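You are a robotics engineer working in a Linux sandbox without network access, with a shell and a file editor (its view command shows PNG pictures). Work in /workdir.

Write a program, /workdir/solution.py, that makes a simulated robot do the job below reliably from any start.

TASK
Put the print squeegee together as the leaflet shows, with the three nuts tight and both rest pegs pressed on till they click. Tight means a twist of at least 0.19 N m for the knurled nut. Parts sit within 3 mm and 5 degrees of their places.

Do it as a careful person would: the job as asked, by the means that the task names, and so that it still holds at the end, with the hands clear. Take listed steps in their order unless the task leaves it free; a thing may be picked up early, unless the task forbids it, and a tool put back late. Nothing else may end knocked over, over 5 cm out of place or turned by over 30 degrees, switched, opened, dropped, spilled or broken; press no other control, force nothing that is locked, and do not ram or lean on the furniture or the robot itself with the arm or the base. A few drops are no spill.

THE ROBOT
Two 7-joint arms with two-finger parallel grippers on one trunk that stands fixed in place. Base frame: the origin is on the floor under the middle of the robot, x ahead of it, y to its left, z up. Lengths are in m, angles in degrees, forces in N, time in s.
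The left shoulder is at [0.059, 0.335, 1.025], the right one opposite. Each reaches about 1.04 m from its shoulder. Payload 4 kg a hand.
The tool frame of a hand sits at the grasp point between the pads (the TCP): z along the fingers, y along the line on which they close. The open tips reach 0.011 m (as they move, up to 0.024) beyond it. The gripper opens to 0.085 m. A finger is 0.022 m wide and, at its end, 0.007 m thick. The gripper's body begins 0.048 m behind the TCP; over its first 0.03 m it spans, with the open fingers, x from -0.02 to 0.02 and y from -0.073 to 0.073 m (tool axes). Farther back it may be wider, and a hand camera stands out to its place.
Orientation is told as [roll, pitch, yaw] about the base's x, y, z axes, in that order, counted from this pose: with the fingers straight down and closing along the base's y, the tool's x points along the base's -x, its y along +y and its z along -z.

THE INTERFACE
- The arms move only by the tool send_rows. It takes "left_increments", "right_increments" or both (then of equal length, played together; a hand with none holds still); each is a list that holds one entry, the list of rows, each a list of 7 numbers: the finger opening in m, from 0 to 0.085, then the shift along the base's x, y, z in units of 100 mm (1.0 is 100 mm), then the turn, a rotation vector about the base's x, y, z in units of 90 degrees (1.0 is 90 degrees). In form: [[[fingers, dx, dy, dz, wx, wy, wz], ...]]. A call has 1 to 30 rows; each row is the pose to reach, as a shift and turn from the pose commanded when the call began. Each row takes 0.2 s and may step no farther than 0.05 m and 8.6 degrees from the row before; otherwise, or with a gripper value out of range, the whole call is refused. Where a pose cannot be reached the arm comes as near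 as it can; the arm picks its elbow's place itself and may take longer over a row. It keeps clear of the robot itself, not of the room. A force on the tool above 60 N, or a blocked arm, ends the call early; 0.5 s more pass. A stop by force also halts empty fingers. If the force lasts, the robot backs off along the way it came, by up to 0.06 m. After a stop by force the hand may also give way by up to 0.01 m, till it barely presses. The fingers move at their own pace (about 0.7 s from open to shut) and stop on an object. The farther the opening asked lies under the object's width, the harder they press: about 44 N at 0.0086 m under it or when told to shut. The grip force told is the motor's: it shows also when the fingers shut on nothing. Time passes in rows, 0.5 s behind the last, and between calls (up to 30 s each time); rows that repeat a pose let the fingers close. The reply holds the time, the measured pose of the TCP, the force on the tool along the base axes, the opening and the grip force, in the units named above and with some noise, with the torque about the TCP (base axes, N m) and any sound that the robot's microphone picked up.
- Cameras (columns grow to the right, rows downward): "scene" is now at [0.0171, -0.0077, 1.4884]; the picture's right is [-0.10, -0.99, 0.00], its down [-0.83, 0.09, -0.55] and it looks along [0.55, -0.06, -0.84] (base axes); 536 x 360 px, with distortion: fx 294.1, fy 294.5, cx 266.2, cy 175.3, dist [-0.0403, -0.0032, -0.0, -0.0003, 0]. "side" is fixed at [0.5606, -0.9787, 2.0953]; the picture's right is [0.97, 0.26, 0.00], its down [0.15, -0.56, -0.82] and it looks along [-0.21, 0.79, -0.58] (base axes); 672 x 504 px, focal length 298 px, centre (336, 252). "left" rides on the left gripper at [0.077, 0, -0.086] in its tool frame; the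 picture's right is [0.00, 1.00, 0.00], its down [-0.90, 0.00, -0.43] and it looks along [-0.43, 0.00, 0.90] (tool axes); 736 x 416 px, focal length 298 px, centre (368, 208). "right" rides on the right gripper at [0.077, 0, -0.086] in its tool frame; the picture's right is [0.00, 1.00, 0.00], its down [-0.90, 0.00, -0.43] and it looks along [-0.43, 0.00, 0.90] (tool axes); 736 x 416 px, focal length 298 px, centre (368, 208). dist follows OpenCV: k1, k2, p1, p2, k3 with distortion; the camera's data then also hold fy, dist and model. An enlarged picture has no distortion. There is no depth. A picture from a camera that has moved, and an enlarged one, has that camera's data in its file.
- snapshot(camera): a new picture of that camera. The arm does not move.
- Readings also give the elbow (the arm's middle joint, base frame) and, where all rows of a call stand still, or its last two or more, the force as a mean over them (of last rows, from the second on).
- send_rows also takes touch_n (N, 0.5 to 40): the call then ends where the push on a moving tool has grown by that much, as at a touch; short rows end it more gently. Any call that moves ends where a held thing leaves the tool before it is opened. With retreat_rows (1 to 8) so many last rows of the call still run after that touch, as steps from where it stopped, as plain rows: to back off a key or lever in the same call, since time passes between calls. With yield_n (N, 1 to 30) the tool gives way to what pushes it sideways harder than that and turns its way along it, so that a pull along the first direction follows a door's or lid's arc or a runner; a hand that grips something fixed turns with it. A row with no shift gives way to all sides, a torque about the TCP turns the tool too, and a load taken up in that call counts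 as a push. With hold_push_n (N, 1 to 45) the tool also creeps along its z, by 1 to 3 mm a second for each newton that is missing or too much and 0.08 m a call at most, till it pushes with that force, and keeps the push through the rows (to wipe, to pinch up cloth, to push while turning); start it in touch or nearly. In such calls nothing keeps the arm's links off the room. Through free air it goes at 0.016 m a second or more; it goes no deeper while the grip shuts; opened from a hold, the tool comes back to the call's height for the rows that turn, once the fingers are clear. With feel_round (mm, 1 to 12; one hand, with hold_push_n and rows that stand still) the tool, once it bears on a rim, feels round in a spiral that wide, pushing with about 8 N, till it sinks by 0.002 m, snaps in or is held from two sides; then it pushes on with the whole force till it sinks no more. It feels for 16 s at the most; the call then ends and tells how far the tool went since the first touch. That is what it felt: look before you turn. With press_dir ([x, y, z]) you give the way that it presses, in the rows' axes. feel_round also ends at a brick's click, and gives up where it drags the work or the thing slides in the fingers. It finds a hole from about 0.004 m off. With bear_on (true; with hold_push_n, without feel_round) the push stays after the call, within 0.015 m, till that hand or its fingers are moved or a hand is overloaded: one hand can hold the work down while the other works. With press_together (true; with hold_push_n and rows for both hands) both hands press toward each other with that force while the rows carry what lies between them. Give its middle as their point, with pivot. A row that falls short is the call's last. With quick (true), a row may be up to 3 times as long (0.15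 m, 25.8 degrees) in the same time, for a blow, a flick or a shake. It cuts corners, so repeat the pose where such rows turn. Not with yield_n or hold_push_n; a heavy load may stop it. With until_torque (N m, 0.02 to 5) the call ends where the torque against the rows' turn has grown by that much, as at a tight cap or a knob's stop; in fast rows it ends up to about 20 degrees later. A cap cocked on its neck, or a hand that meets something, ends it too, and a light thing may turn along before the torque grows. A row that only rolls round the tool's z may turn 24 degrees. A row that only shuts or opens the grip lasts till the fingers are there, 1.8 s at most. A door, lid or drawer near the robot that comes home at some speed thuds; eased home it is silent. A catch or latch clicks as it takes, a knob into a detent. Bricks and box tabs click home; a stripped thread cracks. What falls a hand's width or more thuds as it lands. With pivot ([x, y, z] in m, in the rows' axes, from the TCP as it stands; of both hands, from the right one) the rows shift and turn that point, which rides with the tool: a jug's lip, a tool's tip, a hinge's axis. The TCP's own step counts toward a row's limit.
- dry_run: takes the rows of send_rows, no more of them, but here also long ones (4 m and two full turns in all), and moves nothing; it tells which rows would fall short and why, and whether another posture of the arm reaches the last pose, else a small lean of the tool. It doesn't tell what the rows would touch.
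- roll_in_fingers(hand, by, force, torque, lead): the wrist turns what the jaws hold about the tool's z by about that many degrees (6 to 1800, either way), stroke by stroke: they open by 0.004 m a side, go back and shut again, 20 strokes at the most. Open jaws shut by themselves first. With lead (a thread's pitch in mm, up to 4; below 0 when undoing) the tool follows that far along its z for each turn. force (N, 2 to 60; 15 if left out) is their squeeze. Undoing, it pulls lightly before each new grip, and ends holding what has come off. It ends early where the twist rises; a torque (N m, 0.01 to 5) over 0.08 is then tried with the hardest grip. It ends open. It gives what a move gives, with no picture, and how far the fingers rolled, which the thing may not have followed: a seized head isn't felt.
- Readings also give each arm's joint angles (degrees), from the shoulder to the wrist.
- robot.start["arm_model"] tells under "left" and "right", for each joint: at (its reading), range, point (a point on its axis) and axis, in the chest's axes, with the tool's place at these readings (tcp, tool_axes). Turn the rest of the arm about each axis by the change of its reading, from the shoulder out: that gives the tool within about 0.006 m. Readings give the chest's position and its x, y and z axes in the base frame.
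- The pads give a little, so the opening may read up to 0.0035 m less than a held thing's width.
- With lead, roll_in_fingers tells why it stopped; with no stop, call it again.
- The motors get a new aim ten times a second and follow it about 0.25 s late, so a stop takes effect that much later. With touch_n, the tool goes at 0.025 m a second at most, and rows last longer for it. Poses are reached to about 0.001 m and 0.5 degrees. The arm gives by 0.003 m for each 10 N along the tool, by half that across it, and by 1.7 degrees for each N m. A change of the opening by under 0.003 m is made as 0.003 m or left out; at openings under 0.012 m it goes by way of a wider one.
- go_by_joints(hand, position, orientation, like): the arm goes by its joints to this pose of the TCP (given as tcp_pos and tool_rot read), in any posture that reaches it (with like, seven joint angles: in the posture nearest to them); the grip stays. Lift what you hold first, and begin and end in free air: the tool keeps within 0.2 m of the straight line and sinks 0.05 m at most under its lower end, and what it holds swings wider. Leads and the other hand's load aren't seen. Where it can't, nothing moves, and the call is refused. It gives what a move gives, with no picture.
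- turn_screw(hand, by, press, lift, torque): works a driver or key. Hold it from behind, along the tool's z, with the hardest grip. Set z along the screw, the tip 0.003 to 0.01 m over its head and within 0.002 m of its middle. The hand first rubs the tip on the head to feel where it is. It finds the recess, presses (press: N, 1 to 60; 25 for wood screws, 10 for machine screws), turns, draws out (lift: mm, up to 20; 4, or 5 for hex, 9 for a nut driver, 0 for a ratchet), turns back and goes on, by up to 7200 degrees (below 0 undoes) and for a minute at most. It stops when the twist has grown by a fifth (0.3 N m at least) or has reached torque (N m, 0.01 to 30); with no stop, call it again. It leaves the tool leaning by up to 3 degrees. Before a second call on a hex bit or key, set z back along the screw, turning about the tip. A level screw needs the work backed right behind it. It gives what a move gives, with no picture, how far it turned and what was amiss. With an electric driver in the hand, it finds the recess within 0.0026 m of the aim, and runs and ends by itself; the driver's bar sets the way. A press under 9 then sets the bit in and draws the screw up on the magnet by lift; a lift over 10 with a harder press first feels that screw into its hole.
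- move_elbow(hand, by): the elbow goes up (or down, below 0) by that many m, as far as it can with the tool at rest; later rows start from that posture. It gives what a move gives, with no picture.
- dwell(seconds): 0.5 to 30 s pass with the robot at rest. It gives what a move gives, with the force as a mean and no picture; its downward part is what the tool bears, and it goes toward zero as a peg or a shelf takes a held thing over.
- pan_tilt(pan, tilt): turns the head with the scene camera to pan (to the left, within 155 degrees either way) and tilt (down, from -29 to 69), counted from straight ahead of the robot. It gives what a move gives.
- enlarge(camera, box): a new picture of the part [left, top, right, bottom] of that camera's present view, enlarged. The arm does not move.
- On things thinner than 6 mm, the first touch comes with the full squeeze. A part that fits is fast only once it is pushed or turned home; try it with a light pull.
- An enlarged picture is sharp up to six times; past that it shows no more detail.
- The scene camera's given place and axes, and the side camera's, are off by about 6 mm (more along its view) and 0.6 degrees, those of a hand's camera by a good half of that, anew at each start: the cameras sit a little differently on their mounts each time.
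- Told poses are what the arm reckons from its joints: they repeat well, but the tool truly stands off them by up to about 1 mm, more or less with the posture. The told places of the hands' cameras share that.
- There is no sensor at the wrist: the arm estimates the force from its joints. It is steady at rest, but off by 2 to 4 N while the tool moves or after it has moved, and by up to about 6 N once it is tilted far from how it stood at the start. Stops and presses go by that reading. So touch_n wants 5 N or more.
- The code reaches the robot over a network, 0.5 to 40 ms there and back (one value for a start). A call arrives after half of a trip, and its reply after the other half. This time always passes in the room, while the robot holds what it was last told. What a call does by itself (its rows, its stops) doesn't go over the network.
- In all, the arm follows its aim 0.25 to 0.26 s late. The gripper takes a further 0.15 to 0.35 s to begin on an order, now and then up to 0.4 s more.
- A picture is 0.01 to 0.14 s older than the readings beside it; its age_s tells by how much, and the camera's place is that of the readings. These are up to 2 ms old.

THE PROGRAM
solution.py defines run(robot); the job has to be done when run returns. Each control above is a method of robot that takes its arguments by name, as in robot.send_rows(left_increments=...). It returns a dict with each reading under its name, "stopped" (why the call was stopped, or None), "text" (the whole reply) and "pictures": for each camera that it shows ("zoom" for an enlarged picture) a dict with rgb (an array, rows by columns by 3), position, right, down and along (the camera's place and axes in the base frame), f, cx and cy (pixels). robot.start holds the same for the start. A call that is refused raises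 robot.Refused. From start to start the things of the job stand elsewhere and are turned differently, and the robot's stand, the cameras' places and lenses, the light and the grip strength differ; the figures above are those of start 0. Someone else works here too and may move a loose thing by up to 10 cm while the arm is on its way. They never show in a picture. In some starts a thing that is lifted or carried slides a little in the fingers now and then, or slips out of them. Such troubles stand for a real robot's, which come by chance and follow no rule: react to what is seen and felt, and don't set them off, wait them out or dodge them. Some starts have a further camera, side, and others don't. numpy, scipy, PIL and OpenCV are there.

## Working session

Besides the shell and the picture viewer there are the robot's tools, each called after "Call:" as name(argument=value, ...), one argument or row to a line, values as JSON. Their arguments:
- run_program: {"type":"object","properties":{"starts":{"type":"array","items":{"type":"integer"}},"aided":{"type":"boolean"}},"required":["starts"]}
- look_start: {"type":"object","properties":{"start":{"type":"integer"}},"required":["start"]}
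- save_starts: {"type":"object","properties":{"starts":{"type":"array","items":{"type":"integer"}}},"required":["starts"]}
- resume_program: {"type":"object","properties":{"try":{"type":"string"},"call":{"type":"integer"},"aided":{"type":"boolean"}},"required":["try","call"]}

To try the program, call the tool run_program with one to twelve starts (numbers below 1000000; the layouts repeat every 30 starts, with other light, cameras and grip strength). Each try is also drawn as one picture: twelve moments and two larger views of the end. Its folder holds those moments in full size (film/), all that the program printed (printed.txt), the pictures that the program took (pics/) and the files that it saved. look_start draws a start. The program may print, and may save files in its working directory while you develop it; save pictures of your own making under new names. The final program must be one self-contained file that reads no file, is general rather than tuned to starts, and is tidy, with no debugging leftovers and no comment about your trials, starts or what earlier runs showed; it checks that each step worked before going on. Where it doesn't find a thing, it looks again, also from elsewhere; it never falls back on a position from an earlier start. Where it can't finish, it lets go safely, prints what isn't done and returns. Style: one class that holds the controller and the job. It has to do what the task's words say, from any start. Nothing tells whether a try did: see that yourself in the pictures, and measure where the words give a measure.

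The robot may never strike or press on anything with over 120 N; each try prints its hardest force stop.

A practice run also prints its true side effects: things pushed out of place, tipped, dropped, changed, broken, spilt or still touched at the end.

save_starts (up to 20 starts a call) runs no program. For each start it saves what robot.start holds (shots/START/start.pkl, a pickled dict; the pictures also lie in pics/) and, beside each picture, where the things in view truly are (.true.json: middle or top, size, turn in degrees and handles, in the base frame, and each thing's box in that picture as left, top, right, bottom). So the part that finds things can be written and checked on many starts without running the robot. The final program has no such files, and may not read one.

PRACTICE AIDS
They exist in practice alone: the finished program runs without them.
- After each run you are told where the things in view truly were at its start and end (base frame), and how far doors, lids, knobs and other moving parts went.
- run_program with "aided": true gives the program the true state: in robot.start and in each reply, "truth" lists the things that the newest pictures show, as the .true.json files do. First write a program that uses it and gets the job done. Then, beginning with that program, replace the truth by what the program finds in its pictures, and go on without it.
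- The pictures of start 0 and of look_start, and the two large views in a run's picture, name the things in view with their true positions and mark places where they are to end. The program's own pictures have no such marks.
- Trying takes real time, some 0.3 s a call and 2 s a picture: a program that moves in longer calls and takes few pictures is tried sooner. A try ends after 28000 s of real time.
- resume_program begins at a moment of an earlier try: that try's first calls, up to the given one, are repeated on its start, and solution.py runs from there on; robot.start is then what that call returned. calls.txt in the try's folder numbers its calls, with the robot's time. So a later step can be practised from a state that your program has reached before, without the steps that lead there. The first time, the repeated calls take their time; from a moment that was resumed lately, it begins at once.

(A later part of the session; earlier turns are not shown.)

```bash
cd /workdir && cat src/0_head.py src/1_motion.py
```

```text
"""Puts the print squeegee together: rubber, clamp bar, three knurled nuts, two rest pegs.

Lengths are in mm and angles in degrees. A pose is a 4 x 4 matrix in the base frame.
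The handle, the rubber and the bar have their x along the row of studs or holes, with the
middle one at the origin, and their y toward the handle's tube. Their z counts from the table
(handle) or from the top face (rubber, bar). A nut's or peg's z is its axis, from the open end.
"""
import itertools
from functools import lru_cache, partial
from types import SimpleNamespace

import cv2
import numpy as np
from scipy.optimize import least_squares
from scipy.spatial.transform import Rotation

HANDS = ("left", "right")
SIDE = {"left": 1, "right": -1}
FINGERS_DOWN = np.diag([-1.0, 1.0, -1.0, 1.0])
WIDE_OPEN = 85.0
FINGER_WIDTH = 22.0
UPPER_ARM, FOREARM, WRIST_BEHIND_TCP = 421.0, 314.0, 309.0
WRIST_MIDDLE = 40.0  # what the last joint reads where the wrist's roll counts as zero
PARKED_JOINTS = [-30.0, 16.0, -10.0, 103.0, 3.0, 61.0, 134.0]
EASY_REACH = 707.0  # from the shoulder, on the level, with the fingers straight down

HALF_LENGTH = 125.0
STUDS = (-90.0, 0.0, 90.0)
PINS = (-45.0, 45.0)
PIN_Y = 38.0
POSTS = {"nut": [(x, 0.0) for x in STUDS], "peg": [(x, PIN_Y) for x in PINS]}
FLANGE_Y, TUBE_Y = (-15.0, 16.0), (16.0, 57.0)
FLANGE_TOP, TUBE_TOP, STUD_TOP, PIN_TOP = 8.0, 24.0, 30.0, 34.0
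REST_TOP, CROSS_PIECES = 12.0, ((-66, -54), (54, 66))
BORE_RADIUS = 3.8
PLATES = {
    "rubber": SimpleNamespace(y=(-36.0, 14.0), thick=9.0, hole=3.5, seat=17.0),
    "bar": SimpleNamespace(y=(-14.0, 14.0), thick=7.0, hole=3.3, seat=24.0),
}
# Round parts, as (radius, height) pairs.
SHAPES = {
    "nut": ((7.7, 0.0), (12.1, 4.0), (12.1, 13.6), (11.75, 14.0)),
    "peg": ((8.3, 0.0), (9.0, 0.7), (9.0, 21.0), (6.0, 24.0)),
}
STANDING_GRIP = {"nut": 10.5, "peg": 17.0}  # fingertips below the top
TURNED_GAP = {"nut": 0.5, "peg": 3.0}  # under the fingertips, when a turned part meets the table
PLATE_SPARE, ROUND_SPARE, TIGHT_SPARE = 14.0, 11.0, 6.0  # how much wider than a part the jaws open
TURNING_TILTS = (54, -36)  # of the hand, before and after it turns a part by a right angle
SEATS = {"nut": PLATES["bar"].seat, "peg": TUBE_TOP}
# How far the handle or a plate may be off along and about its own axes; a plate seen from afar is level or dropped.
FREEDOM = {
    "handle": (8, 8, 1.5, 0.01, 0.1, 4),
    "rubber": (8, 8, 6, 0.5, 2, 4),
    "bar": (8, 8, 6, 0.5, 2, 4),
    "level": (8, 8, 10, 0.1, 0.1, 3),
    "dropped": (10, 10, 12, 12, 6, 4),
}
# Things that stay where they are, as boxes in their own frames.
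FIXTURES = {
    "rest of rubber": [(x, (-41, 19), (0, REST_TOP)) for x in CROSS_PIECES] + [((-54, 54), (-19, -3), (0, 2))],
    "rest of bar": [(x, (-22, 22), (0, REST_TOP)) for x in CROSS_PIECES] + [((-54, 54), (-8, 8), (0, 2))],
    "place for handle": [((-HALF_LENGTH, HALF_LENGTH), (PLATES["rubber"].y[0], TUBE_Y[1]), (-30, -12))],
    "leaflet": [((-216, 216), (-6, 120), (0, 288))],
    "turning hand": [((-r, r), (-r, r), z) for r, z in ((30, (0, 40)), (55, (40, 70)), (75, (70, 100)),
                                                        (102, (100, 200)), (60, (200, 450)))],
}
FINGER_ROOM = 23.0  # that a finger needs beside a plate
SHORT_DRAG, LONG_DRAG = 17.0, 28.0
LEAFLET_LEAN = 20.0
WORK_AREA = ((180, 1050), (-480, 450))
MAP_CELL = 4.0
PITCH = 1.0
TIGHT_TORQUE, FIRM_TORQUE = 0.24, 0.4  # N m: the least that counts as tight, and the most that is asked for
ROUND_AREA = {"nut": 490, "peg": 560}  # as the head's camera sees them, in square mm
# Range of hue, least saturation and least brightness, against the table's grey.
COLOURS = {
    "rubber": [(95, 165, 0.14, 0)],
    "bar": [(200, 250, 0.42, 0)],
    "peg": [(335, 16, 0.42, 0)],
    "nut": [(28, 64, 0.48, 0), (50, 75, 0.17, 1.25)],  # brass, and the glare on it
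}


def frame(position=(0, 0, 0), yaw=0.0, tilt=0.0):
    pose = np.eye(4)
    pose[:3, :3] = Rotation.from_euler("yz", [tilt, yaw], degrees=True).as_matrix()
    pose[:3, 3] = position
    return pose


def stance(position, yaw, tilt=0.0):
    """Pose of a hand whose jaws close level; a positive tilt raises its camera."""
    return frame(position, yaw, tilt) @ FINGERS_DOWN


def nudge(change):
    """Pose from a shift and a rotation vector, six numbers in all."""
    pose = frame(change[:3])
    pose[:3, :3] = Rotation.from_rotvec(change[3:], degrees=True).as_matrix()
    return pose


def difference(start, goal):
    """Shift and rotation vector, in the base's axes, from one pose to another."""
    turn = Rotation.from_matrix(goal[:3, :3] @ start[:3, :3].T)
    return goal[:3, 3] - start[:3, 3], turn.as_rotvec(degrees=True)


def place(pose, points):
    return np.asarray(points, float) @ pose[:3, :3].T + pose[:3, 3]


def raised(pose, height):
    return frame((0, 0, height)) @ pose


def bearing(vector):
    return float(np.degrees(np.arctan2(vector[1], vector[0])))


def heading(pose):
    return bearing((pose[1, 1], -pose[0, 1]))


def lean(pose):
    return float(np.degrees(np.arccos(np.clip(pose[2, 2], -1, 1))))


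def steady(pose):
    """Whether a round part at this pose stands on an end or lies on its side."""
    return abs((lean(pose) + 45) % 90 - 45) < 6


def corners(xs, ys, zs):
    return np.array(list(itertools.product(xs, ys, zs)), float)


def grown(points, margin):
    """Corners of the box round these points, made wider and longer by a margin."""
    return corners(*zip(points.min(0) - (margin, margin, 0), points.max(0) + (margin, margin, 0)))


def kind_of(name):
    return name.split()[0]


FOOTPRINT = corners((-HALF_LENGTH, HALF_LENGTH), (PLATES["rubber"].y[0], TUBE_Y[1]), (0, TUBE_TOP))
inverse, norm = np.linalg.inv, np.linalg.norm


class SqueegeeJob:
    def __init__(self, robot):
        self.robot = robot
        self.now = dict(robot.start)
        self.jaws = {hand: WIDE_OPEN for hand in HANDS}
        self.lens = dict(robot.start["pictures"])
        self.mount = {hand: inverse(self.pose(hand)) @ self.told_camera(self.lens[hand]) for hand in HANDS}
        self.mount_error = {camera: np.eye(4) for camera in self.lens}
        self.shoulder = {
            hand: 1000 * (np.array(robot.start["arm_model"][hand]["point"][1]) @ np.array(robot.start["chest axes"])
                          + robot.start["chest position"])
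            for hand in HANDS
        }
        self.held = {hand: None for hand in HANDS}
        self.table = self.bare = self.clutter = None
        self.parts = {}
        self.calibrated = set()
        self.drags = self.rescues = 0
        self.decoys = []
        self.unreached = []
        self.handled = set()
        self.fitted = set()
        self.done = set()

    # ---------------------------------------------------------------- moving

    @staticmethod
    def require(condition, trouble):
        if not condition:
            raise RuntimeError(trouble)

    def ask(self, control, **arguments):
        reply = getattr(self.robot, control)(**arguments)
        self.now.update(reply)
        return reply

    def pose(self, hand):
        pose = frame(1000 * np.array(self.now[hand + "_tcp_pos"]))
        pose[:3, :3] = Rotation.from_euler("xyz", self.now[hand + "_tool_rot"], degrees=True).as_matrix()
        return pose @ FINGERS_DOWN

    def opening(self, hand):
        return 1000 * self.now[hand + "_gripper_width"]

    def rows(self, hand, steps):
        """Rows for a list of (shift, rotation vector) steps."""
        return {hand + "_increments": [[
            [self.jaws[hand] / 1000, *(float(v) / 100 for v in shift), *(float(v) / 90 for v in turn)]
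            for shift, turn in steps
        ]]}

    def send(self, hand, steps, **options):
        return self.ask("send_rows", **self.rows(hand, steps), **options)

    def arm_joints(self, hand, pose):
        """Shoulder, elbow and wrist for a pose of the hand, with the elbow up and out."""
        shoulder, wrist = self.shoulder[hand], pose[:3, 3] - WRIST_BEHIND_TCP * pose[:3, 2]
        stretch = norm(wrist - shoulder)
        ahead = (wrist - shoulder) / stretch
        left = np.array([-ahead[1], ahead[0], 0]) / norm(ahead[:2])
        along = (UPPER_ARM ** 2 - FOREARM ** 2 + stretch ** 2) / (2 * stretch)
        aside = np.sqrt(max(UPPER_ARM ** 2 - along ** 2, 0))
        elbow = shoulder + along * ahead + aside * (0.6 * np.cross(ahead, left) + 0.8 * SIDE[hand] * left)
        return shoulder, elbow, wrist

    def arm_shape(self, hand, pose):
        """The arm's stretch from shoulder to wrist, and the wrist's bend and roll."""
        shoulder, elbow, wrist = self.arm_joints(hand, pose)
        x, y, z = (wrist - elbow) @ pose[:3, :3] / norm(wrist - elbow)
        return norm(wrist - shoulder), np.degrees(np.arccos(z)), np.degrees(np.arctan2(y, x))

    def strain(self, hand, pose):
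        """Above zero where the pose is out of the arm's comfortable reach; in mm or degrees."""
        stretch, bend, roll = self.arm_shape(hand, pose)
        height = (pose[2, 3] - WRIST_BEHIND_TCP * pose[2, 2] - self.shoulder[hand][2]) / stretch
        spread = min((UPPER_ARM ** 2 + stretch ** 2 - FOREARM ** 2) / (2 * UPPER_ARM * stretch), 1)
        steepness = np.degrees(np.arcsin(height) + np.arccos(spread))
        gaps = [difference(pose, missed) for other, missed in self.unreached if other == hand]
        misses = sum(norm(shift) < 45 and norm(turn) < 20 for shift, turn in gaps)
        limits = (stretch - 712, 285 - stretch, bend - 110, 20 - bend, abs(roll) - 168, steepness - 82)
        return max(limits) + 15 * misses ** 2

    def is_flipped(self, hand):
        """Whether the wrist is bent the other way than it is when parked."""
        return self.now[hand + "_joint angles"][5] < 0

    def roll_needed(self, hand, goal):
        """By how much the wrist has to roll, between its stops, to get to this pose."""
        now, then = (self.arm_shape(hand, pose)[2] for pose in (self.pose(hand), goal))
        joint = SIDE[hand] * self.now[hand + "_joint angles"][6]
        overshoot = joint - (then - now) if self.is_flipped(hand) else joint + now - SIDE[hand] * WRIST_MIDDLE
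        return then - now + 360 * round(overshoot / 360)

    @staticmethod
    def line(start, goal, pace, roll=0.0, turn_pace=7.5):
        """Evenly spaced poses up to the goal, turning the way round that comes nearest to this roll."""
        yaw = (heading(goal) - heading(start) - roll + 180) % 360 - 180 + roll
        shift = goal[:3, 3] - start[:3, 3]
        rest = difference(start, frame(yaw=-yaw) @ goal)[1]
        count = max(1, int(np.ceil(max(norm(shift) / pace, np.hypot(yaw, norm(rest) * 1.1) / turn_pace))))
        poses = []
        for share in np.arange(1, count + 1) / count:
            pose = frame(yaw=share * yaw) @ nudge(np.r_[0, 0, 0, share * rest]) @ start
            pose[:3, 3] = start[:3, 3] + share * shift
            poses.append(pose)
        return poses

    def follow(self, hand, poses):
        """Plays the poses one to a row, as long as the hand keeps up. Tells whether it got near the last."""
        for first in range(0, len(poses), 20):
            before, some = poses[first - 1] if first else self.pose(hand), poses[first:first + 20]
            steps = [difference(before, pose) for pose in some]
            if first + 20 >= len(poses):
                steps.append(steps[-1])
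            stopped = self.send(hand, steps)["stopped"]
            self.require(not stopped, f"the {hand} arm was stopped on its way: {stopped}")
            if not self.is_at(hand, some[-1], 4):
                return False
        return True

    def is_at(self, hand, pose, slack=1):
        shift, turn = difference(self.pose(hand), pose)
        return norm(shift) < 3 * slack and norm(turn) < 1.5 * slack

    def move(self, hand, goal, pace=30.0):
        return self.follow(hand, self.line(self.pose(hand), goal, pace, self.roll_needed(hand, goal)))

    def give_up_on(self, hand, pose, trouble):
        """Marks a pose of the hand as one to be avoided."""
        self.note("SHORT", p6(pose @ FINGERS_DOWN), np.array(self.arm_shape(hand, pose)), self.now[hand + "_joint angles"], p6(self.pose(hand) @ FINGERS_DOWN))
        self.unreached.append((hand, pose))
        raise RuntimeError(trouble)

    def settle(self, hand, goal):
        """Brings the hand as near to the goal as the arm's steps of 1 mm and 0.5 degrees allow."""
        for _ in range(4):
            shift, turn = difference(self.pose(hand), goal)
            if norm(shift) > 30 or norm(turn) > 7:
                self.move(hand, goal)
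                continue
            shift = np.where(np.abs(shift) > 0.55, np.round(shift), 0)
            turn = np.where(np.abs(turn) > 0.3, np.round(2 * turn) / 2, 0)
            if not shift.any() and not turn.any():
                break
            count = int(norm(shift) // 8) + 1
            self.send(hand, [(shift * min(i / count, 1), turn * min(i / count, 1)) for i in range(1, count + 2)])
        if not self.is_at(hand, goal):
            self.give_up_on(hand, goal, f"the {hand} arm does not reach its aim")

    def lift(self, hand, height, pace=12.0, **options):
        """Goes straight up, or down if the height is below zero."""
        count = int(np.clip(np.ceil(abs(height) / pace), 1, 29))
        steps = [((0, 0, height * min(i / count, 1)), (0, 0, 0)) for i in range(1, count + 2)]
        return self.send(hand, steps, **options)

    def lower_to(self, hand, height, force=8.0, pace=2.0):
        """Sinks till the TCP is at that height or something stops it. Returns the height it is short by.

        The joints' friction can pass for a touch, so a stop counts only once a firmer try gets no farther.
        """
        for extra in (0, 3, 6, 9, 12):
            before = self.pose(hand)[2, 3]
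            stopped = self.lift(hand, height - before, pace, touch_n=force + extra)["stopped"]
            now = self.pose(hand)[2, 3]
            if stopped: self.note("   touch", now - height, before - now, self.now[hand + "_ft_force"], [(k, self.now[k]) for k in self.now if "sound" in k or "hear" in k])
            if not stopped or now < height + 0.5 or (extra and before - now < 0.8):
                break
        return now - height

    def unwind(self, hand):
        """Rolls the wrist back from near its stop."""
        angle = self.now[hand + "_joint angles"][6]
        if abs(angle) > 110:
            by = SIDE[hand] * (angle - np.sign(angle) * 60)
            count = int(abs(by) // 8) + 1
            self.send(hand, [((0, 0, 0), (0, 0, by * min(i / count, 1))) for i in range(1, count + 2)])

    def set_jaws(self, hand, opening):
        self.jaws[hand] = float(np.clip(opening, 0, WIDE_OPEN))
        self.send(hand, [((0, 0, 0), (0, 0, 0))] * 2)
        return self.opening(hand)

    @staticmethod
    def tip_reach(opening):
        """How far the fingertips stand beyond the TCP at this opening."""
        return np.sqrt(57.5 ** 2 - (opening / 2 - 5.5) ** 2) - 33.1
```

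```bash
cd /workdir && cat src/4_find.py src/8_job.py; cat dev/mk.sh dev/full.py
```

```text
    # ---------------------------------------------------------------- finding the parts

    def plan_view(self, view, height, cell):
        """The picture as seen from straight above on a level plane, rows along x; and which cells it shows."""
        xs, ys = (np.arange(low, high, cell) for low, high in WORK_AREA)
        pixels = self.project(view, corners(xs, ys, [height])).reshape(len(xs), len(ys), 2)
        return self.sample(view.rgb, pixels), self.in_sight(view, pixels)

    def covered(self, view, names, margin):
        """A copy of the view in which these parts, where known, are marked as hiding what is behind them."""
        view = SimpleNamespace(**{**vars(view), "hidden": view.hidden.copy()})
        for name in set(names) & set(self.parts):
            self.hide(view, self.parts[name], [self.extent(name, margin)])
        return view

    def plate_patches(self, view, name, height):
        """Patches that may be this plate, the likeliest first."""
        width = self.width_of(name) + 5
        rated = [(abs(np.log(patch.length / 255)) * 3 + abs(np.log(patch.width / width))
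                  + abs(np.log(patch.area / (250 * width))), patch)
                 for patch in self.patches(view, name, height)
                 if patch.area > 2000 and all(low < v < high for v, (low, high) in zip(patch.middle, WORK_AREA))]
        return [patch for rating, patch in sorted(rated, key=lambda pair: pair[0]) if rating < 1.6]

    def find_table(self, view):
        """The table's height, from how large the rubber looks."""
        level = view.camera[2, 3] - 750
        for patch in self.plate_patches(view, "rubber", level):
            top = view.camera[2, 3] - 750 * 254 / patch.length
            self.table = top - REST_TOP - PLATES["rubber"].thick
            return True
        return False

    def plate_guesses(self, name, view, patch, levels, rolls):
        """Poses of a plate that would show as this patch, with each of its ends lying at one of these levels."""
        plate = PLATES[name]
        ends = self.project(view, place(frame(patch.middle, patch.yaw), corners((-0.5, 0.5), [0], [0]) * patch.length))
        pairs = [[self.on_level(view, end, self.table + level + plate.thick) for end, level in zip(ends, pair)]
                 for pair in itertools.product(levels, repeat=2)]
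        pairs.sort(key=lambda pair: abs(norm(pair[1] - pair[0]) - 254))
        for (first, last), turn, roll in itertools.product(pairs[:5], (0, 180), rolls):
            along = last - first
            pose = frame((first + last) / 2, bearing(along), -bearing((norm(along[:2]), along[2])))
            yield pose @ nudge((0, 0, 0, roll, 0, 0)) @ frame(yaw=turn) @ frame((0, -np.mean(plate.y), 0))

    def find_plate(self, name, view):
        """Looks for a plate that lies level, as on its rest, and failing that for one that lies anyhow."""
        outline, top = self.plate_outline(name), self.table + REST_TOP + PLATES[name].thick
        for patch in self.plate_patches(view, name, top):
            near = self.look(view.source, place(frame(patch.middle, patch.yaw), corners((-150, 150), (-50, 50), [0])))
            fits = [self.fit([near], outline, self.search(near, outline, guess, 8, 2), FREEDOM["level"])
                    for guess in self.plate_guesses(name, view, patch, [REST_TOP], [0])]
            found, match = max(fits, key=lambda fit: fit[1])
            if match < 0.85 and self.calibrated:
                fits += [self.fit([near], outline, self.search(near, outline, guess, 8, 1.5, 1.5), FREEDOM["dropped"])
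                         for guess in self.plate_guesses(name, view, patch, (0, 12, 24, 36), range(-75, 76, 25))]
                mask = self.colour_mask(near.rgb, name)
                found, match = max(fits, key=lambda fit: fit[1] + 0.05 * (lean(fit[0]) < 1)
                                   + 2 * self.coverage(near, mask, name, fit[0]))
            self.note("inspect", name, match, near, found, found)
            if match > 0.45:
                self.parts[name] = found
                if name not in self.handled and lean(found) < 1 and abs(found[2, 3] - top) < 6:
                    self.parts["rest of " + name] = raised(found, self.table - found[2, 3])
                return True
        return False

    def find_leaflet(self, view):
        """Looks for the white sheet that leans back behind the parts."""
        white = cv2.GaussianBlur(self.balanced(view.rgb).min(2), (0, 0), 1)
        border = np.array([(x, 0, 0, 0, 1) for x in range(-200, 201, 16)]
                          + [(x, 0, z, -np.sign(x), 0) for x in (-210, 210) for z in range(12, 190, 12)], float)
        inward = np.c_[border[:, 3], 0 * border[:, 3], border[:, 4]]
        probes = np.vstack([border[:, :3] + 4 * inward, border[:, :3] - 5 * inward])
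        shifts = corners(np.arange(500, 1000, 6), np.arange(-350, 400, 6), [self.table])
        best = (0.35, None)
        for yaw in np.arange(-75, 76, 2.5):
            pose = frame(yaw=yaw) @ nudge((0, 0, 0, -LEAFLET_LEAN, 0, 0))
            pixels = self.project(view, place(pose, probes) + shifts[:, None])
            inside, outside = np.split(self.sample(white, pixels), 2, axis=1)
            seen = np.logical_and(*np.split(self.in_sight(view, pixels), 2, axis=1))
            scores = (np.tanh(8 * (inside - np.maximum(outside, 0.9))) * seen).mean(1)
            if scores.max() > best[0]:
                best = (scores.max(), frame(shifts[scores.argmax()]) @ pose)
        self.note("leaflet", best[0])
        if best[1] is not None:
            self.parts["leaflet"] = best[1]
        return best[1] is not None

    def tube_guesses(self, view):
        """Poses at which a grey rectangle as large as the top of the handle's tube shows, the likeliest first."""
        cell = 2.0
        image, seen = self.plan_view(view, self.table + TUBE_TOP, cell)
        image = self.balanced(image)
        coloured = (np.ptp(image, axis=2) > 0.25) | ~seen
        layers = np.dstack([image, coloured]).astype(np.float32)
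        middle = np.array(seen.shape[::-1]) / 2
        length, width = round(HALF_LENGTH / cell), round(np.ptp(TUBE_Y) / 2 / cell)
        found = []
        for yaw in np.arange(0, 180, 2.5):
            turn = cv2.getRotationMatrix2D(middle, -yaw, 1)
            turned = cv2.warpAffine(layers, turn, seen.shape[::-1], borderValue=(1, 1, 1, 1))
            across, along = (norm(cv2.Sobel(turned[..., :3].copy(), -1, *order), axis=2) for order in ((1, 0), (0, 1)))
            sides = cv2.blur(np.tanh(np.maximum(across - along, 0)), (2, 2 * length))
            ends = cv2.blur(np.tanh(np.maximum(along - across, 0) / 2), (2 * width, 3))
            score = sum(np.roll(sides, sign * width, 1) + 1.5 * np.roll(ends, sign * length, 0) for sign in (-1, 1))
            score -= 8 * cv2.blur(turned[..., 3], (2 * width - 4, 2 * length))
            row, column = np.unravel_index(score.argmax(), score.shape)
            y, x = cv2.invertAffineTransform(turn) @ (column, row, 1) * cell
            found.append((score.max(), np.array([WORK_AREA[0][0] + x, WORK_AREA[1][0] + y, self.table]), yaw))
        guesses = []
        for score, middle, yaw in sorted(found, key=lambda guess: -guess[0]):
            if all(norm(middle - other[:3, 3]) > 40 for other in guesses):
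                guesses.append(frame(middle, yaw))
        return guesses[:3]

    def find_handle(self, view):
        before = [frame((*place(self.parts[name], (0, np.mean(TUBE_Y), 0))[:2], self.table), heading(self.parts[name]))
                  for name in self.loose("handle")]
        for tube in before + self.tube_guesses(self.covered(view, ["leaflet"], 0)):
            near = self.look(view.source, place(tube, corners((-150, 150), (-70, 70), (0, PIN_TOP))))
            near, fits = self.covered(near, PLATES, 1), []
            for turn, aside in itertools.product((0, 180), (-15, 0, 15)):
                guess = tube @ frame(yaw=turn) @ frame((0, aside - np.mean(TUBE_Y), 0))
                guess = self.search(near, self.handle_outline, guess, 10, 2.5)
                fits.append(self.fit([near], self.handle_outline, guess, FREEDOM["handle"]))
            found, match = max(fits, key=lambda fit: fit[1] + sum(0.06 * fit[0][:3, 0] @ old[:3, 0] for old in before))
            self.note("inspect", "handle", match, near, found, found); self.note("  ", np.round([f[1] for f in fits], 2).tolist())
            if match > 0.55:
                self.parts["handle"] = found
                return True
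        return False

    def map_table(self, view):
        """Maps how much bare table there is round each place, counting the parts' own places as bare."""
        view = self.covered(view, ["leaflet"], 0)
        image, seen = self.plan_view(view, self.table, MAP_CELL)
        image = self.balanced(image)
        change = cv2.morphologyEx(image, cv2.MORPH_GRADIENT, np.ones((3, 3))).max(2)
        plain = seen & (change < 0.09) & (np.ptp(image, axis=2) < 0.2) & (image.mean(2) > 0.6)
        labels = cv2.connectedComponents(cv2.erode(plain.astype(np.uint8), np.ones((3, 3))), connectivity=4)[1]
        under, beside = (seen & ~self.plan_view(self.covered(view, names, margin), self.table, MAP_CELL)[1]
                         for names, margin in ((set(self.parts) - {"leaflet"}, 36), (["handle"], 45)))
        top = np.isin(labels, labels[beside & (labels > 0)]) | beside
        hull = cv2.convexHull(cv2.findNonZero(top.astype(np.uint8)))
        table_top = cv2.fillConvexPoly(np.zeros(top.shape, np.uint8), hull, 1)
        self.bare = MAP_CELL * cv2.distanceTransform(table_top & (plain | under), cv2.DIST_L2, 5)
        taken = (table_top & seen & ~plain & ~under).astype(np.uint8)
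        self.clutter = cv2.morphologyEx(taken, cv2.MORPH_CLOSE, np.ones((9, 9)))

    @staticmethod
    def on_map(chart, points):
        cells = np.round((np.asarray(points)[..., :2] - np.array(WORK_AREA)[:, 0]) / MAP_CELL).astype(int)
        cells = np.clip(cells, 0, np.array(chart.shape) - 1)
        return chart[cells[..., 0], cells[..., 1]]

    def round_patches(self, view, kind, height):
        """Patches in the colour of the nuts or pegs, but for those of fitted ones, of the rests and of the leaflet."""
        view = self.covered(view, ["leaflet"], 0)
        for x, y in POSTS[kind]:
            if (kind, x) in self.fitted:
                body = self.turned(SHAPES[kind]) * (1.2, 1.2, 1.1)
                self.hide(view, self.parts["handle"] @ frame((x, y, SEATS[kind])), [body])
        for rest in self.loose("rest") if kind == "nut" else ():
            self.hide(view, self.parts[rest], [grown(box, 1) for box in self.part_boxes(rest)[:2]])
        return self.patches(view, kind, height)

    def round_guesses(self, view, kind):
        """Places where a loose nut or peg may lie, each with how unlikely that is."""
        tint, guesses = np.ptp(self.balanced(view.rgb), axis=2), []
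        for patch in self.round_patches(view, kind, self.table + 9):
            distance = norm(patch.middle - self.parts["handle"][:3, 3])
            if 150 < patch.area < 1500 and patch.length < 60 and distance < 480:
                halo = self.project(view, self.ring(patch.middle, patch.length / 2 + 7, 40)[:, :3])
                crowded = np.mean(self.sample(tint, halo[None]) > 0.2)
                solid = patch.area / (patch.length * patch.width)
                doubt = (abs(np.log(patch.area / ROUND_AREA[kind])) + max(patch.length / patch.width - 1.4, 0)
                         + 3 * max(0.7 - solid, 0) + 1.5 * crowded + max(distance - 300, 0) / 200
                         + sum(norm(patch.middle - decoy) < 20 for decoy in self.decoys))
                self.note("   guess", kind, patch.middle[:2].round(), round(patch.area), round(patch.length), round(patch.width), solid, float(crowded), float(doubt))
                guesses.append((doubt, patch.middle))
        return guesses

    def overviews(self):
        """Pictures of the work area: from the head, then from each hand held high over it."""
        for hand in HANDS:
            self.park(hand)
        if "scene" not in self.mount:
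            self.ask("pan_tilt", pan=-3, tilt=50)
            self.lens["scene"] = self.ask("snapshot", camera="scene")["pictures"]["scene"]
            self.mount["scene"] = self.told_camera(self.lens["scene"])
        level = self.table or self.mount["scene"][2, 3] - 750
        yield self.look("scene", corners((260, 980), (-330, 330), [level]))
        for hand, (x, y) in itertools.product(HANDS[::-1], ((400, 120), (620, 200))):
            self.use(hand)
            self.jaws[hand] = WIDE_OPEN
            self.move(hand, stance((x, SIDE[hand] * y, self.shoulder[hand][2] + 40), 0, 5), 40)
            yield self.look(hand)

    def find_rounds(self, kind, guesses, view):
        """Places the loose nuts or pegs by the best guesses from this and earlier views. Tells if all are sure."""
        wanted = sum((kind, x) not in self.fitted for x, _ in POSTS[kind])
        self.parts = {name: pose for name, pose in self.parts.items() if kind_of(name) != kind}
        guesses += self.round_guesses(view, kind)
        chosen = []
        for doubt, middle in sorted(guesses, key=lambda guess: guess[0]):
            if doubt < 2.5 and len(chosen) < wanted and all(norm(middle - other) > 19 for _, other in chosen):
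                chosen.append((doubt, middle))
                self.parts[f"{kind} {len(chosen)}"] = self.on_table(kind, frame(tilt=90 * (kind == "peg")), middle)
        return sum(doubt < 1.2 for doubt, _ in chosen) == wanted

    def survey(self):
        """Finds the handle, the leaflet and all parts that are still loose, from as many sides as it takes."""
        plates = [name for name in PLATES if name not in self.fitted]
        missing = {"leaflet": self.find_leaflet, **{name: partial(self.find_plate, name) for name in plates},
                   "handle": self.find_handle}
        guesses = {kind: [] for kind in SHAPES}
        for view in self.overviews():
            if self.table is None and not self.find_table(view):
                continue
            missing = {name: find for name, find in missing.items() if not find(view)}
            if "handle" not in self.parts:
                continue
            sure = [self.find_rounds(kind, guesses[kind], view) for kind in SHAPES]
            if self.bare is None:
                self.map_table(view)
            if all(sure) and not missing:
                break
        self.note("survey", list(missing), {n: p[:3, 3].round().tolist() for n, p in self.parts.items()})
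        self.require("handle" in self.parts, "the handle is nowhere to be seen")
        for name in plates:
            self.require(name not in missing, f"the {name} is nowhere to be seen")

    def calibration_poses(self, hand, target):
        """Poses of the hand that show the target from directions as different as can be."""
        body, obstacles = self.hand_points(WIDE_OPEN), self.obstacles()
        poses = []
        for yaw, tilt in itertools.product(range(-180, 180, 20), (-20, 0, 15, 30)):
            pose = stance((0, 0, 0), yaw, tilt)
            pose[:3, 3] = target - place(pose @ self.mount[hand], (0, 0, 240))
            if self.strain(hand, pose) < 0 and self.clearance(place(pose, body), obstacles) > 30:
                poses.append(pose)
        chosen = poses[:1]
        while len(chosen) < min(8, len(poses)):
            novelty = [min(norm(difference(pose, other)[1] * (2, 2, 1)) for other in chosen) for pose in poses]
            chosen.append(poses[np.argmax(novelty)])
        return sorted(chosen, key=lambda pose: SIDE[hand] * self.arm_shape(hand, pose)[2])

    def calibrate(self, hand):
        """Finds how the hand's camera truly sits, from views of the rubber. Tells whether they agree."""
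        outline, rubber, sightings = self.plate_outline("rubber"), self.parts["rubber"], []
        for pose in self.calibration_poses(hand, place(rubber, (0, -11, 0))):
            self.travel(hand, pose)
            view = self.look(hand, place(rubber, corners((-140, 140), (-50, 30), (0,))))
            guesses = [self.search(view, outline, raised(rubber, height), 32, 4, 2) for height in range(-30, 31, 10)]
            seen, match = max((self.fit([view], outline, guess, (8, 8, 10, 2, 2, 3), (4, 3, 2, 1, 0.7))
                               for guess in guesses), key=lambda fit: fit[1])
            if match > 0.8:
                sightings.append((view, seen))
        if len(sightings) < 5:
            return False
        marks = np.array([(-90, 0, 0), (0, 0, 0), (90, 0, 0), (-60, -36, 0), (60, -36, 0)])

        def errors(unknowns):
            points = place(frame(unknowns[6:9], unknowns[9]), marks)
            gaps = [unknowns[:6] / (20, 20, 20, 2, 2, 2)]
            for view, seen in sightings:
                true = SimpleNamespace(camera=view.told @ nudge(unknowns[:6]), f=view.f, centre=view.centre)
                scale = norm(seen[:3, 3] - view.camera[:3, 3]) / view.f
                gaps.append(scale * (self.project(true, points) - self.project(view, place(seen, marks))).ravel())
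            return np.concatenate(gaps)

        best = least_squares(errors, np.r_[np.zeros(6), rubber[:3, 3], heading(rubber)])
        self.note("calibrated", len(sightings), float(np.sqrt(np.mean(best.fun ** 2))), best.x)
        if np.sqrt(np.mean(best.fun ** 2)) > 0.5:
            return False
        self.mount_error[hand] = nudge(best.x[:6])
        self.parts["rubber"] = frame(best.x[6:9], best.x[9])
        return True

    def prepare(self):
        """Looks round, and sets the three cameras right by the rubber."""
        self.survey()
        for hand in HANDS:
            if hand not in self.calibrated:
                self.use(hand)
                self.require(self.calibrate(hand), f"the {hand} camera's views of the rubber do not agree")
                self.calibrated.add(hand)
        rubber = self.parts["rubber"]
        self.table = rubber[2, 3] - REST_TOP - PLATES["rubber"].thick
        view = next(self.overviews())
        if self.find_plate("rubber", view) and norm(self.parts["rubber"][:3, 3] - rubber[:3, 3]) < 35:
            error = frame(rubber[:3, 3] - self.parts["rubber"][:3, 3])
            self.mount_error["scene"] = inverse(view.told) @ error @ view.camera
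        self.bare = None
        self.survey()

    # ---------------------------------------------------------------- the job

    def reach_needed(self, handle):
        """How far from the nearer shoulder the farthest stud or pin of a handle at this pose is."""
        posts = place(handle, [(x, y, 0) for kind in POSTS for x, y in POSTS[kind]])[:, :2]
        return np.min([norm(posts - self.shoulder[hand][:2], axis=1) for hand in HANDS], axis=0).max()

    def has_headroom(self, handle):
        """Whether a hand can turn over each stud of a handle at this pose without meeting the leaflet."""
        if "leaflet" not in self.parts:
            return True
        sweep = np.vstack([self.ring((x, 0, z), 102, 24)[:, :3] for x in STUDS for z in (125, 220)])
        leaflet = self.as_obstacles(self.parts["leaflet"], self.part_boxes("leaflet"))
        return self.clearance(place(handle, sweep), leaflet) > 5

    def places_for_handle(self, reach):
        """Poses for the handle, free but for nuts and pegs, that need no more than this reach; the nearest first."""
        handle, body = self.parts["handle"], self.skin(FOOTPRINT, 10)
        obstacles = self.obstacles(["handle"] + self.loose(*SHAPES))
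        moves = corners(np.arange(-240, 121, 10), np.arange(-200, 201, 10), (0, -10, 10, -20, 20))
        for x, y, yaw in moves[np.argsort(norm(moves * (1, 1, 2), axis=1))]:
            pose = frame((x, y, 0)) @ handle @ frame(yaw=yaw)
            if self.reach_needed(pose) < reach and self.on_map(self.bare, place(pose, body)).min() > 5:
                if self.clearance(place(pose, body), obstacles) > 8 and self.has_headroom(pose):
                    yield pose

    def plan_handle(self):
        """A better place for the handle, and the hand and the grip that take it there."""
        width, depth = self.width_of("handle"), 6 if self.fitted else 13
        for reach in (EASY_REACH - 9, EASY_REACH - 2):
            places = list(itertools.islice(self.places_for_handle(reach), 40))
            for target in sorted(places, key=lambda pose: len(self.in_the_way(pose))):
                options, gone = [], ["handle"] + self.in_the_way(target)
                for hand, x, yaw, tilt in itertools.product(HANDS, (-22, 22), (0, 180), (0, -12, 12, 24)):
                    grip = self.grip("handle", (x, TUBE_Y[1] - width / 2, TUBE_TOP), yaw, tilt, depth)
                    tools = (self.parts["handle"] @ grip, target @ grip)
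                    cost = sum(self.effort(hand, tool) for tool in tools) + abs(tilt)
                    if cost < np.inf and min(self.room_at(tool, width + 12, gone) for tool in tools) > 2:
                        options.append((cost, target, hand, grip))
                if options:
                    return min(options, key=lambda option: option[0])[1:]
        raise RuntimeError("there is no better place for the handle")

    def gap_to_handle(self, name):
        footprint = self.as_obstacles(self.parts["handle"], [FOOTPRINT])
        return self.clearance(place(self.parts[name], self.skin(self.plate_box(name), 12)), footprint)

    def move_handle(self):
        target, hand, grip = self.plan_handle()
        self.note("draw handle", hand, p6(self.parts["handle"]), p6(target))
        self.parts["place for handle"] = target
        for name in self.in_the_way(target):
            self.shift(name)
        self.use(hand)
        self.jaws[hand] = WIDE_OPEN
        self.inspect(hand, "handle", self.parts["handle"] @ grip)
        self.pick(hand, "handle", self.parts["handle"] @ grip, 12)
        self.set_down(hand, target)
        self.inspect(hand, "handle", target @ grip)
        del self.parts["place for handle"]

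    def let_go(self):
        """Lifts both hands off the work, and puts back whatever they hold."""
        for hand in HANDS:
            if self.table is not None and self.pose(hand)[2, 3] < self.table + 90:
                self.lift(hand, 30)
                self.unwind(hand)
        for hand in HANDS:
            if self.grips_still(hand):
                self.attempt(partial(self.set_down, hand, self.parts[self.held[hand].name]))
            if self.grips_still(hand):
                self.lower_to(hand, self.table, 6, 4)
                self.release(hand)
        for hand in sorted(HANDS, key=lambda hand: self.pose(hand)[2, 2], reverse=True):
            self.park(hand)
            self.parts.pop("turning hand", None)

    @staticmethod
    def attempt(action):
        """Tells whether the action went through; prints what kept it from that."""
        try:
            action()
        except Exception as trouble:
            print("Setback:", trouble)
            NOTE("SETBACK", type(trouble).__name__.replace("RuntimeError", "") + str(trouble), [f.name for f in traceback.extract_tb(trouble.__traceback__)][1:-1])
            return False
        return True

    def work_at(self, step, action):
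        """Does one step of the leaflet; after a setback, looks round afresh and tries again."""
        def again():
            self.let_go()
            self.survey()

        for tries in range(12):
            if tries and not self.attempt(again):
                continue
            if self.attempt(action):
                self.done.add(step)
                self.unreached.clear()
                return True
        return False

    def fit_part(self, step):
        if all(self.gap_to_handle(name) > 12 for name in self.handled.intersection(self.loose(*PLATES))):
            if self.reach_needed(self.parts["handle"]) > EASY_REACH or not self.has_headroom(self.parts["handle"]):
                self.move_handle()
        for name in self.in_the_way(self.parts["handle"]) if step == "rubber" else ():
            self.shift(name)
        if step in PLATES:
            self.fit_plate(step)
        else:
            {"nut": self.fit_nut, "peg": self.fit_peg}[step[0]](step[1])

    def run(self):
        steps = [*PLATES, *((kind, x) for kind in POSTS for x, _ in POSTS[kind])]
        if any(self.attempt(self.prepare) for _ in range(4)):
            for step in steps:
                self.note("STEP", step if step in PLATES else list(step))
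                if not self.work_at(step, partial(self.fit_part, step)):
                    break
        for _ in range(3):
            if self.attempt(self.let_go):
                break
        missing = [step if step in PLATES else f"{step[0]} at {step[1]:+.0f} mm"
                   for step in steps if step not in self.done]
        print("Not done: " + ", ".join(missing) if missing else "The squeegee is put together.")


def run(robot):
    SqueegeeJob(robot).run()
#!/bin/bash
# mk.sh [experiment files]: builds solution.py
cd /workdir; if [ $# -gt 0 ]; then cat src/[0-9]*.py dev/tail.py "$@" > solution.py; else cat src/[0-9]*.py > solution.py; fi; python3 -m py_compile solution.py
```

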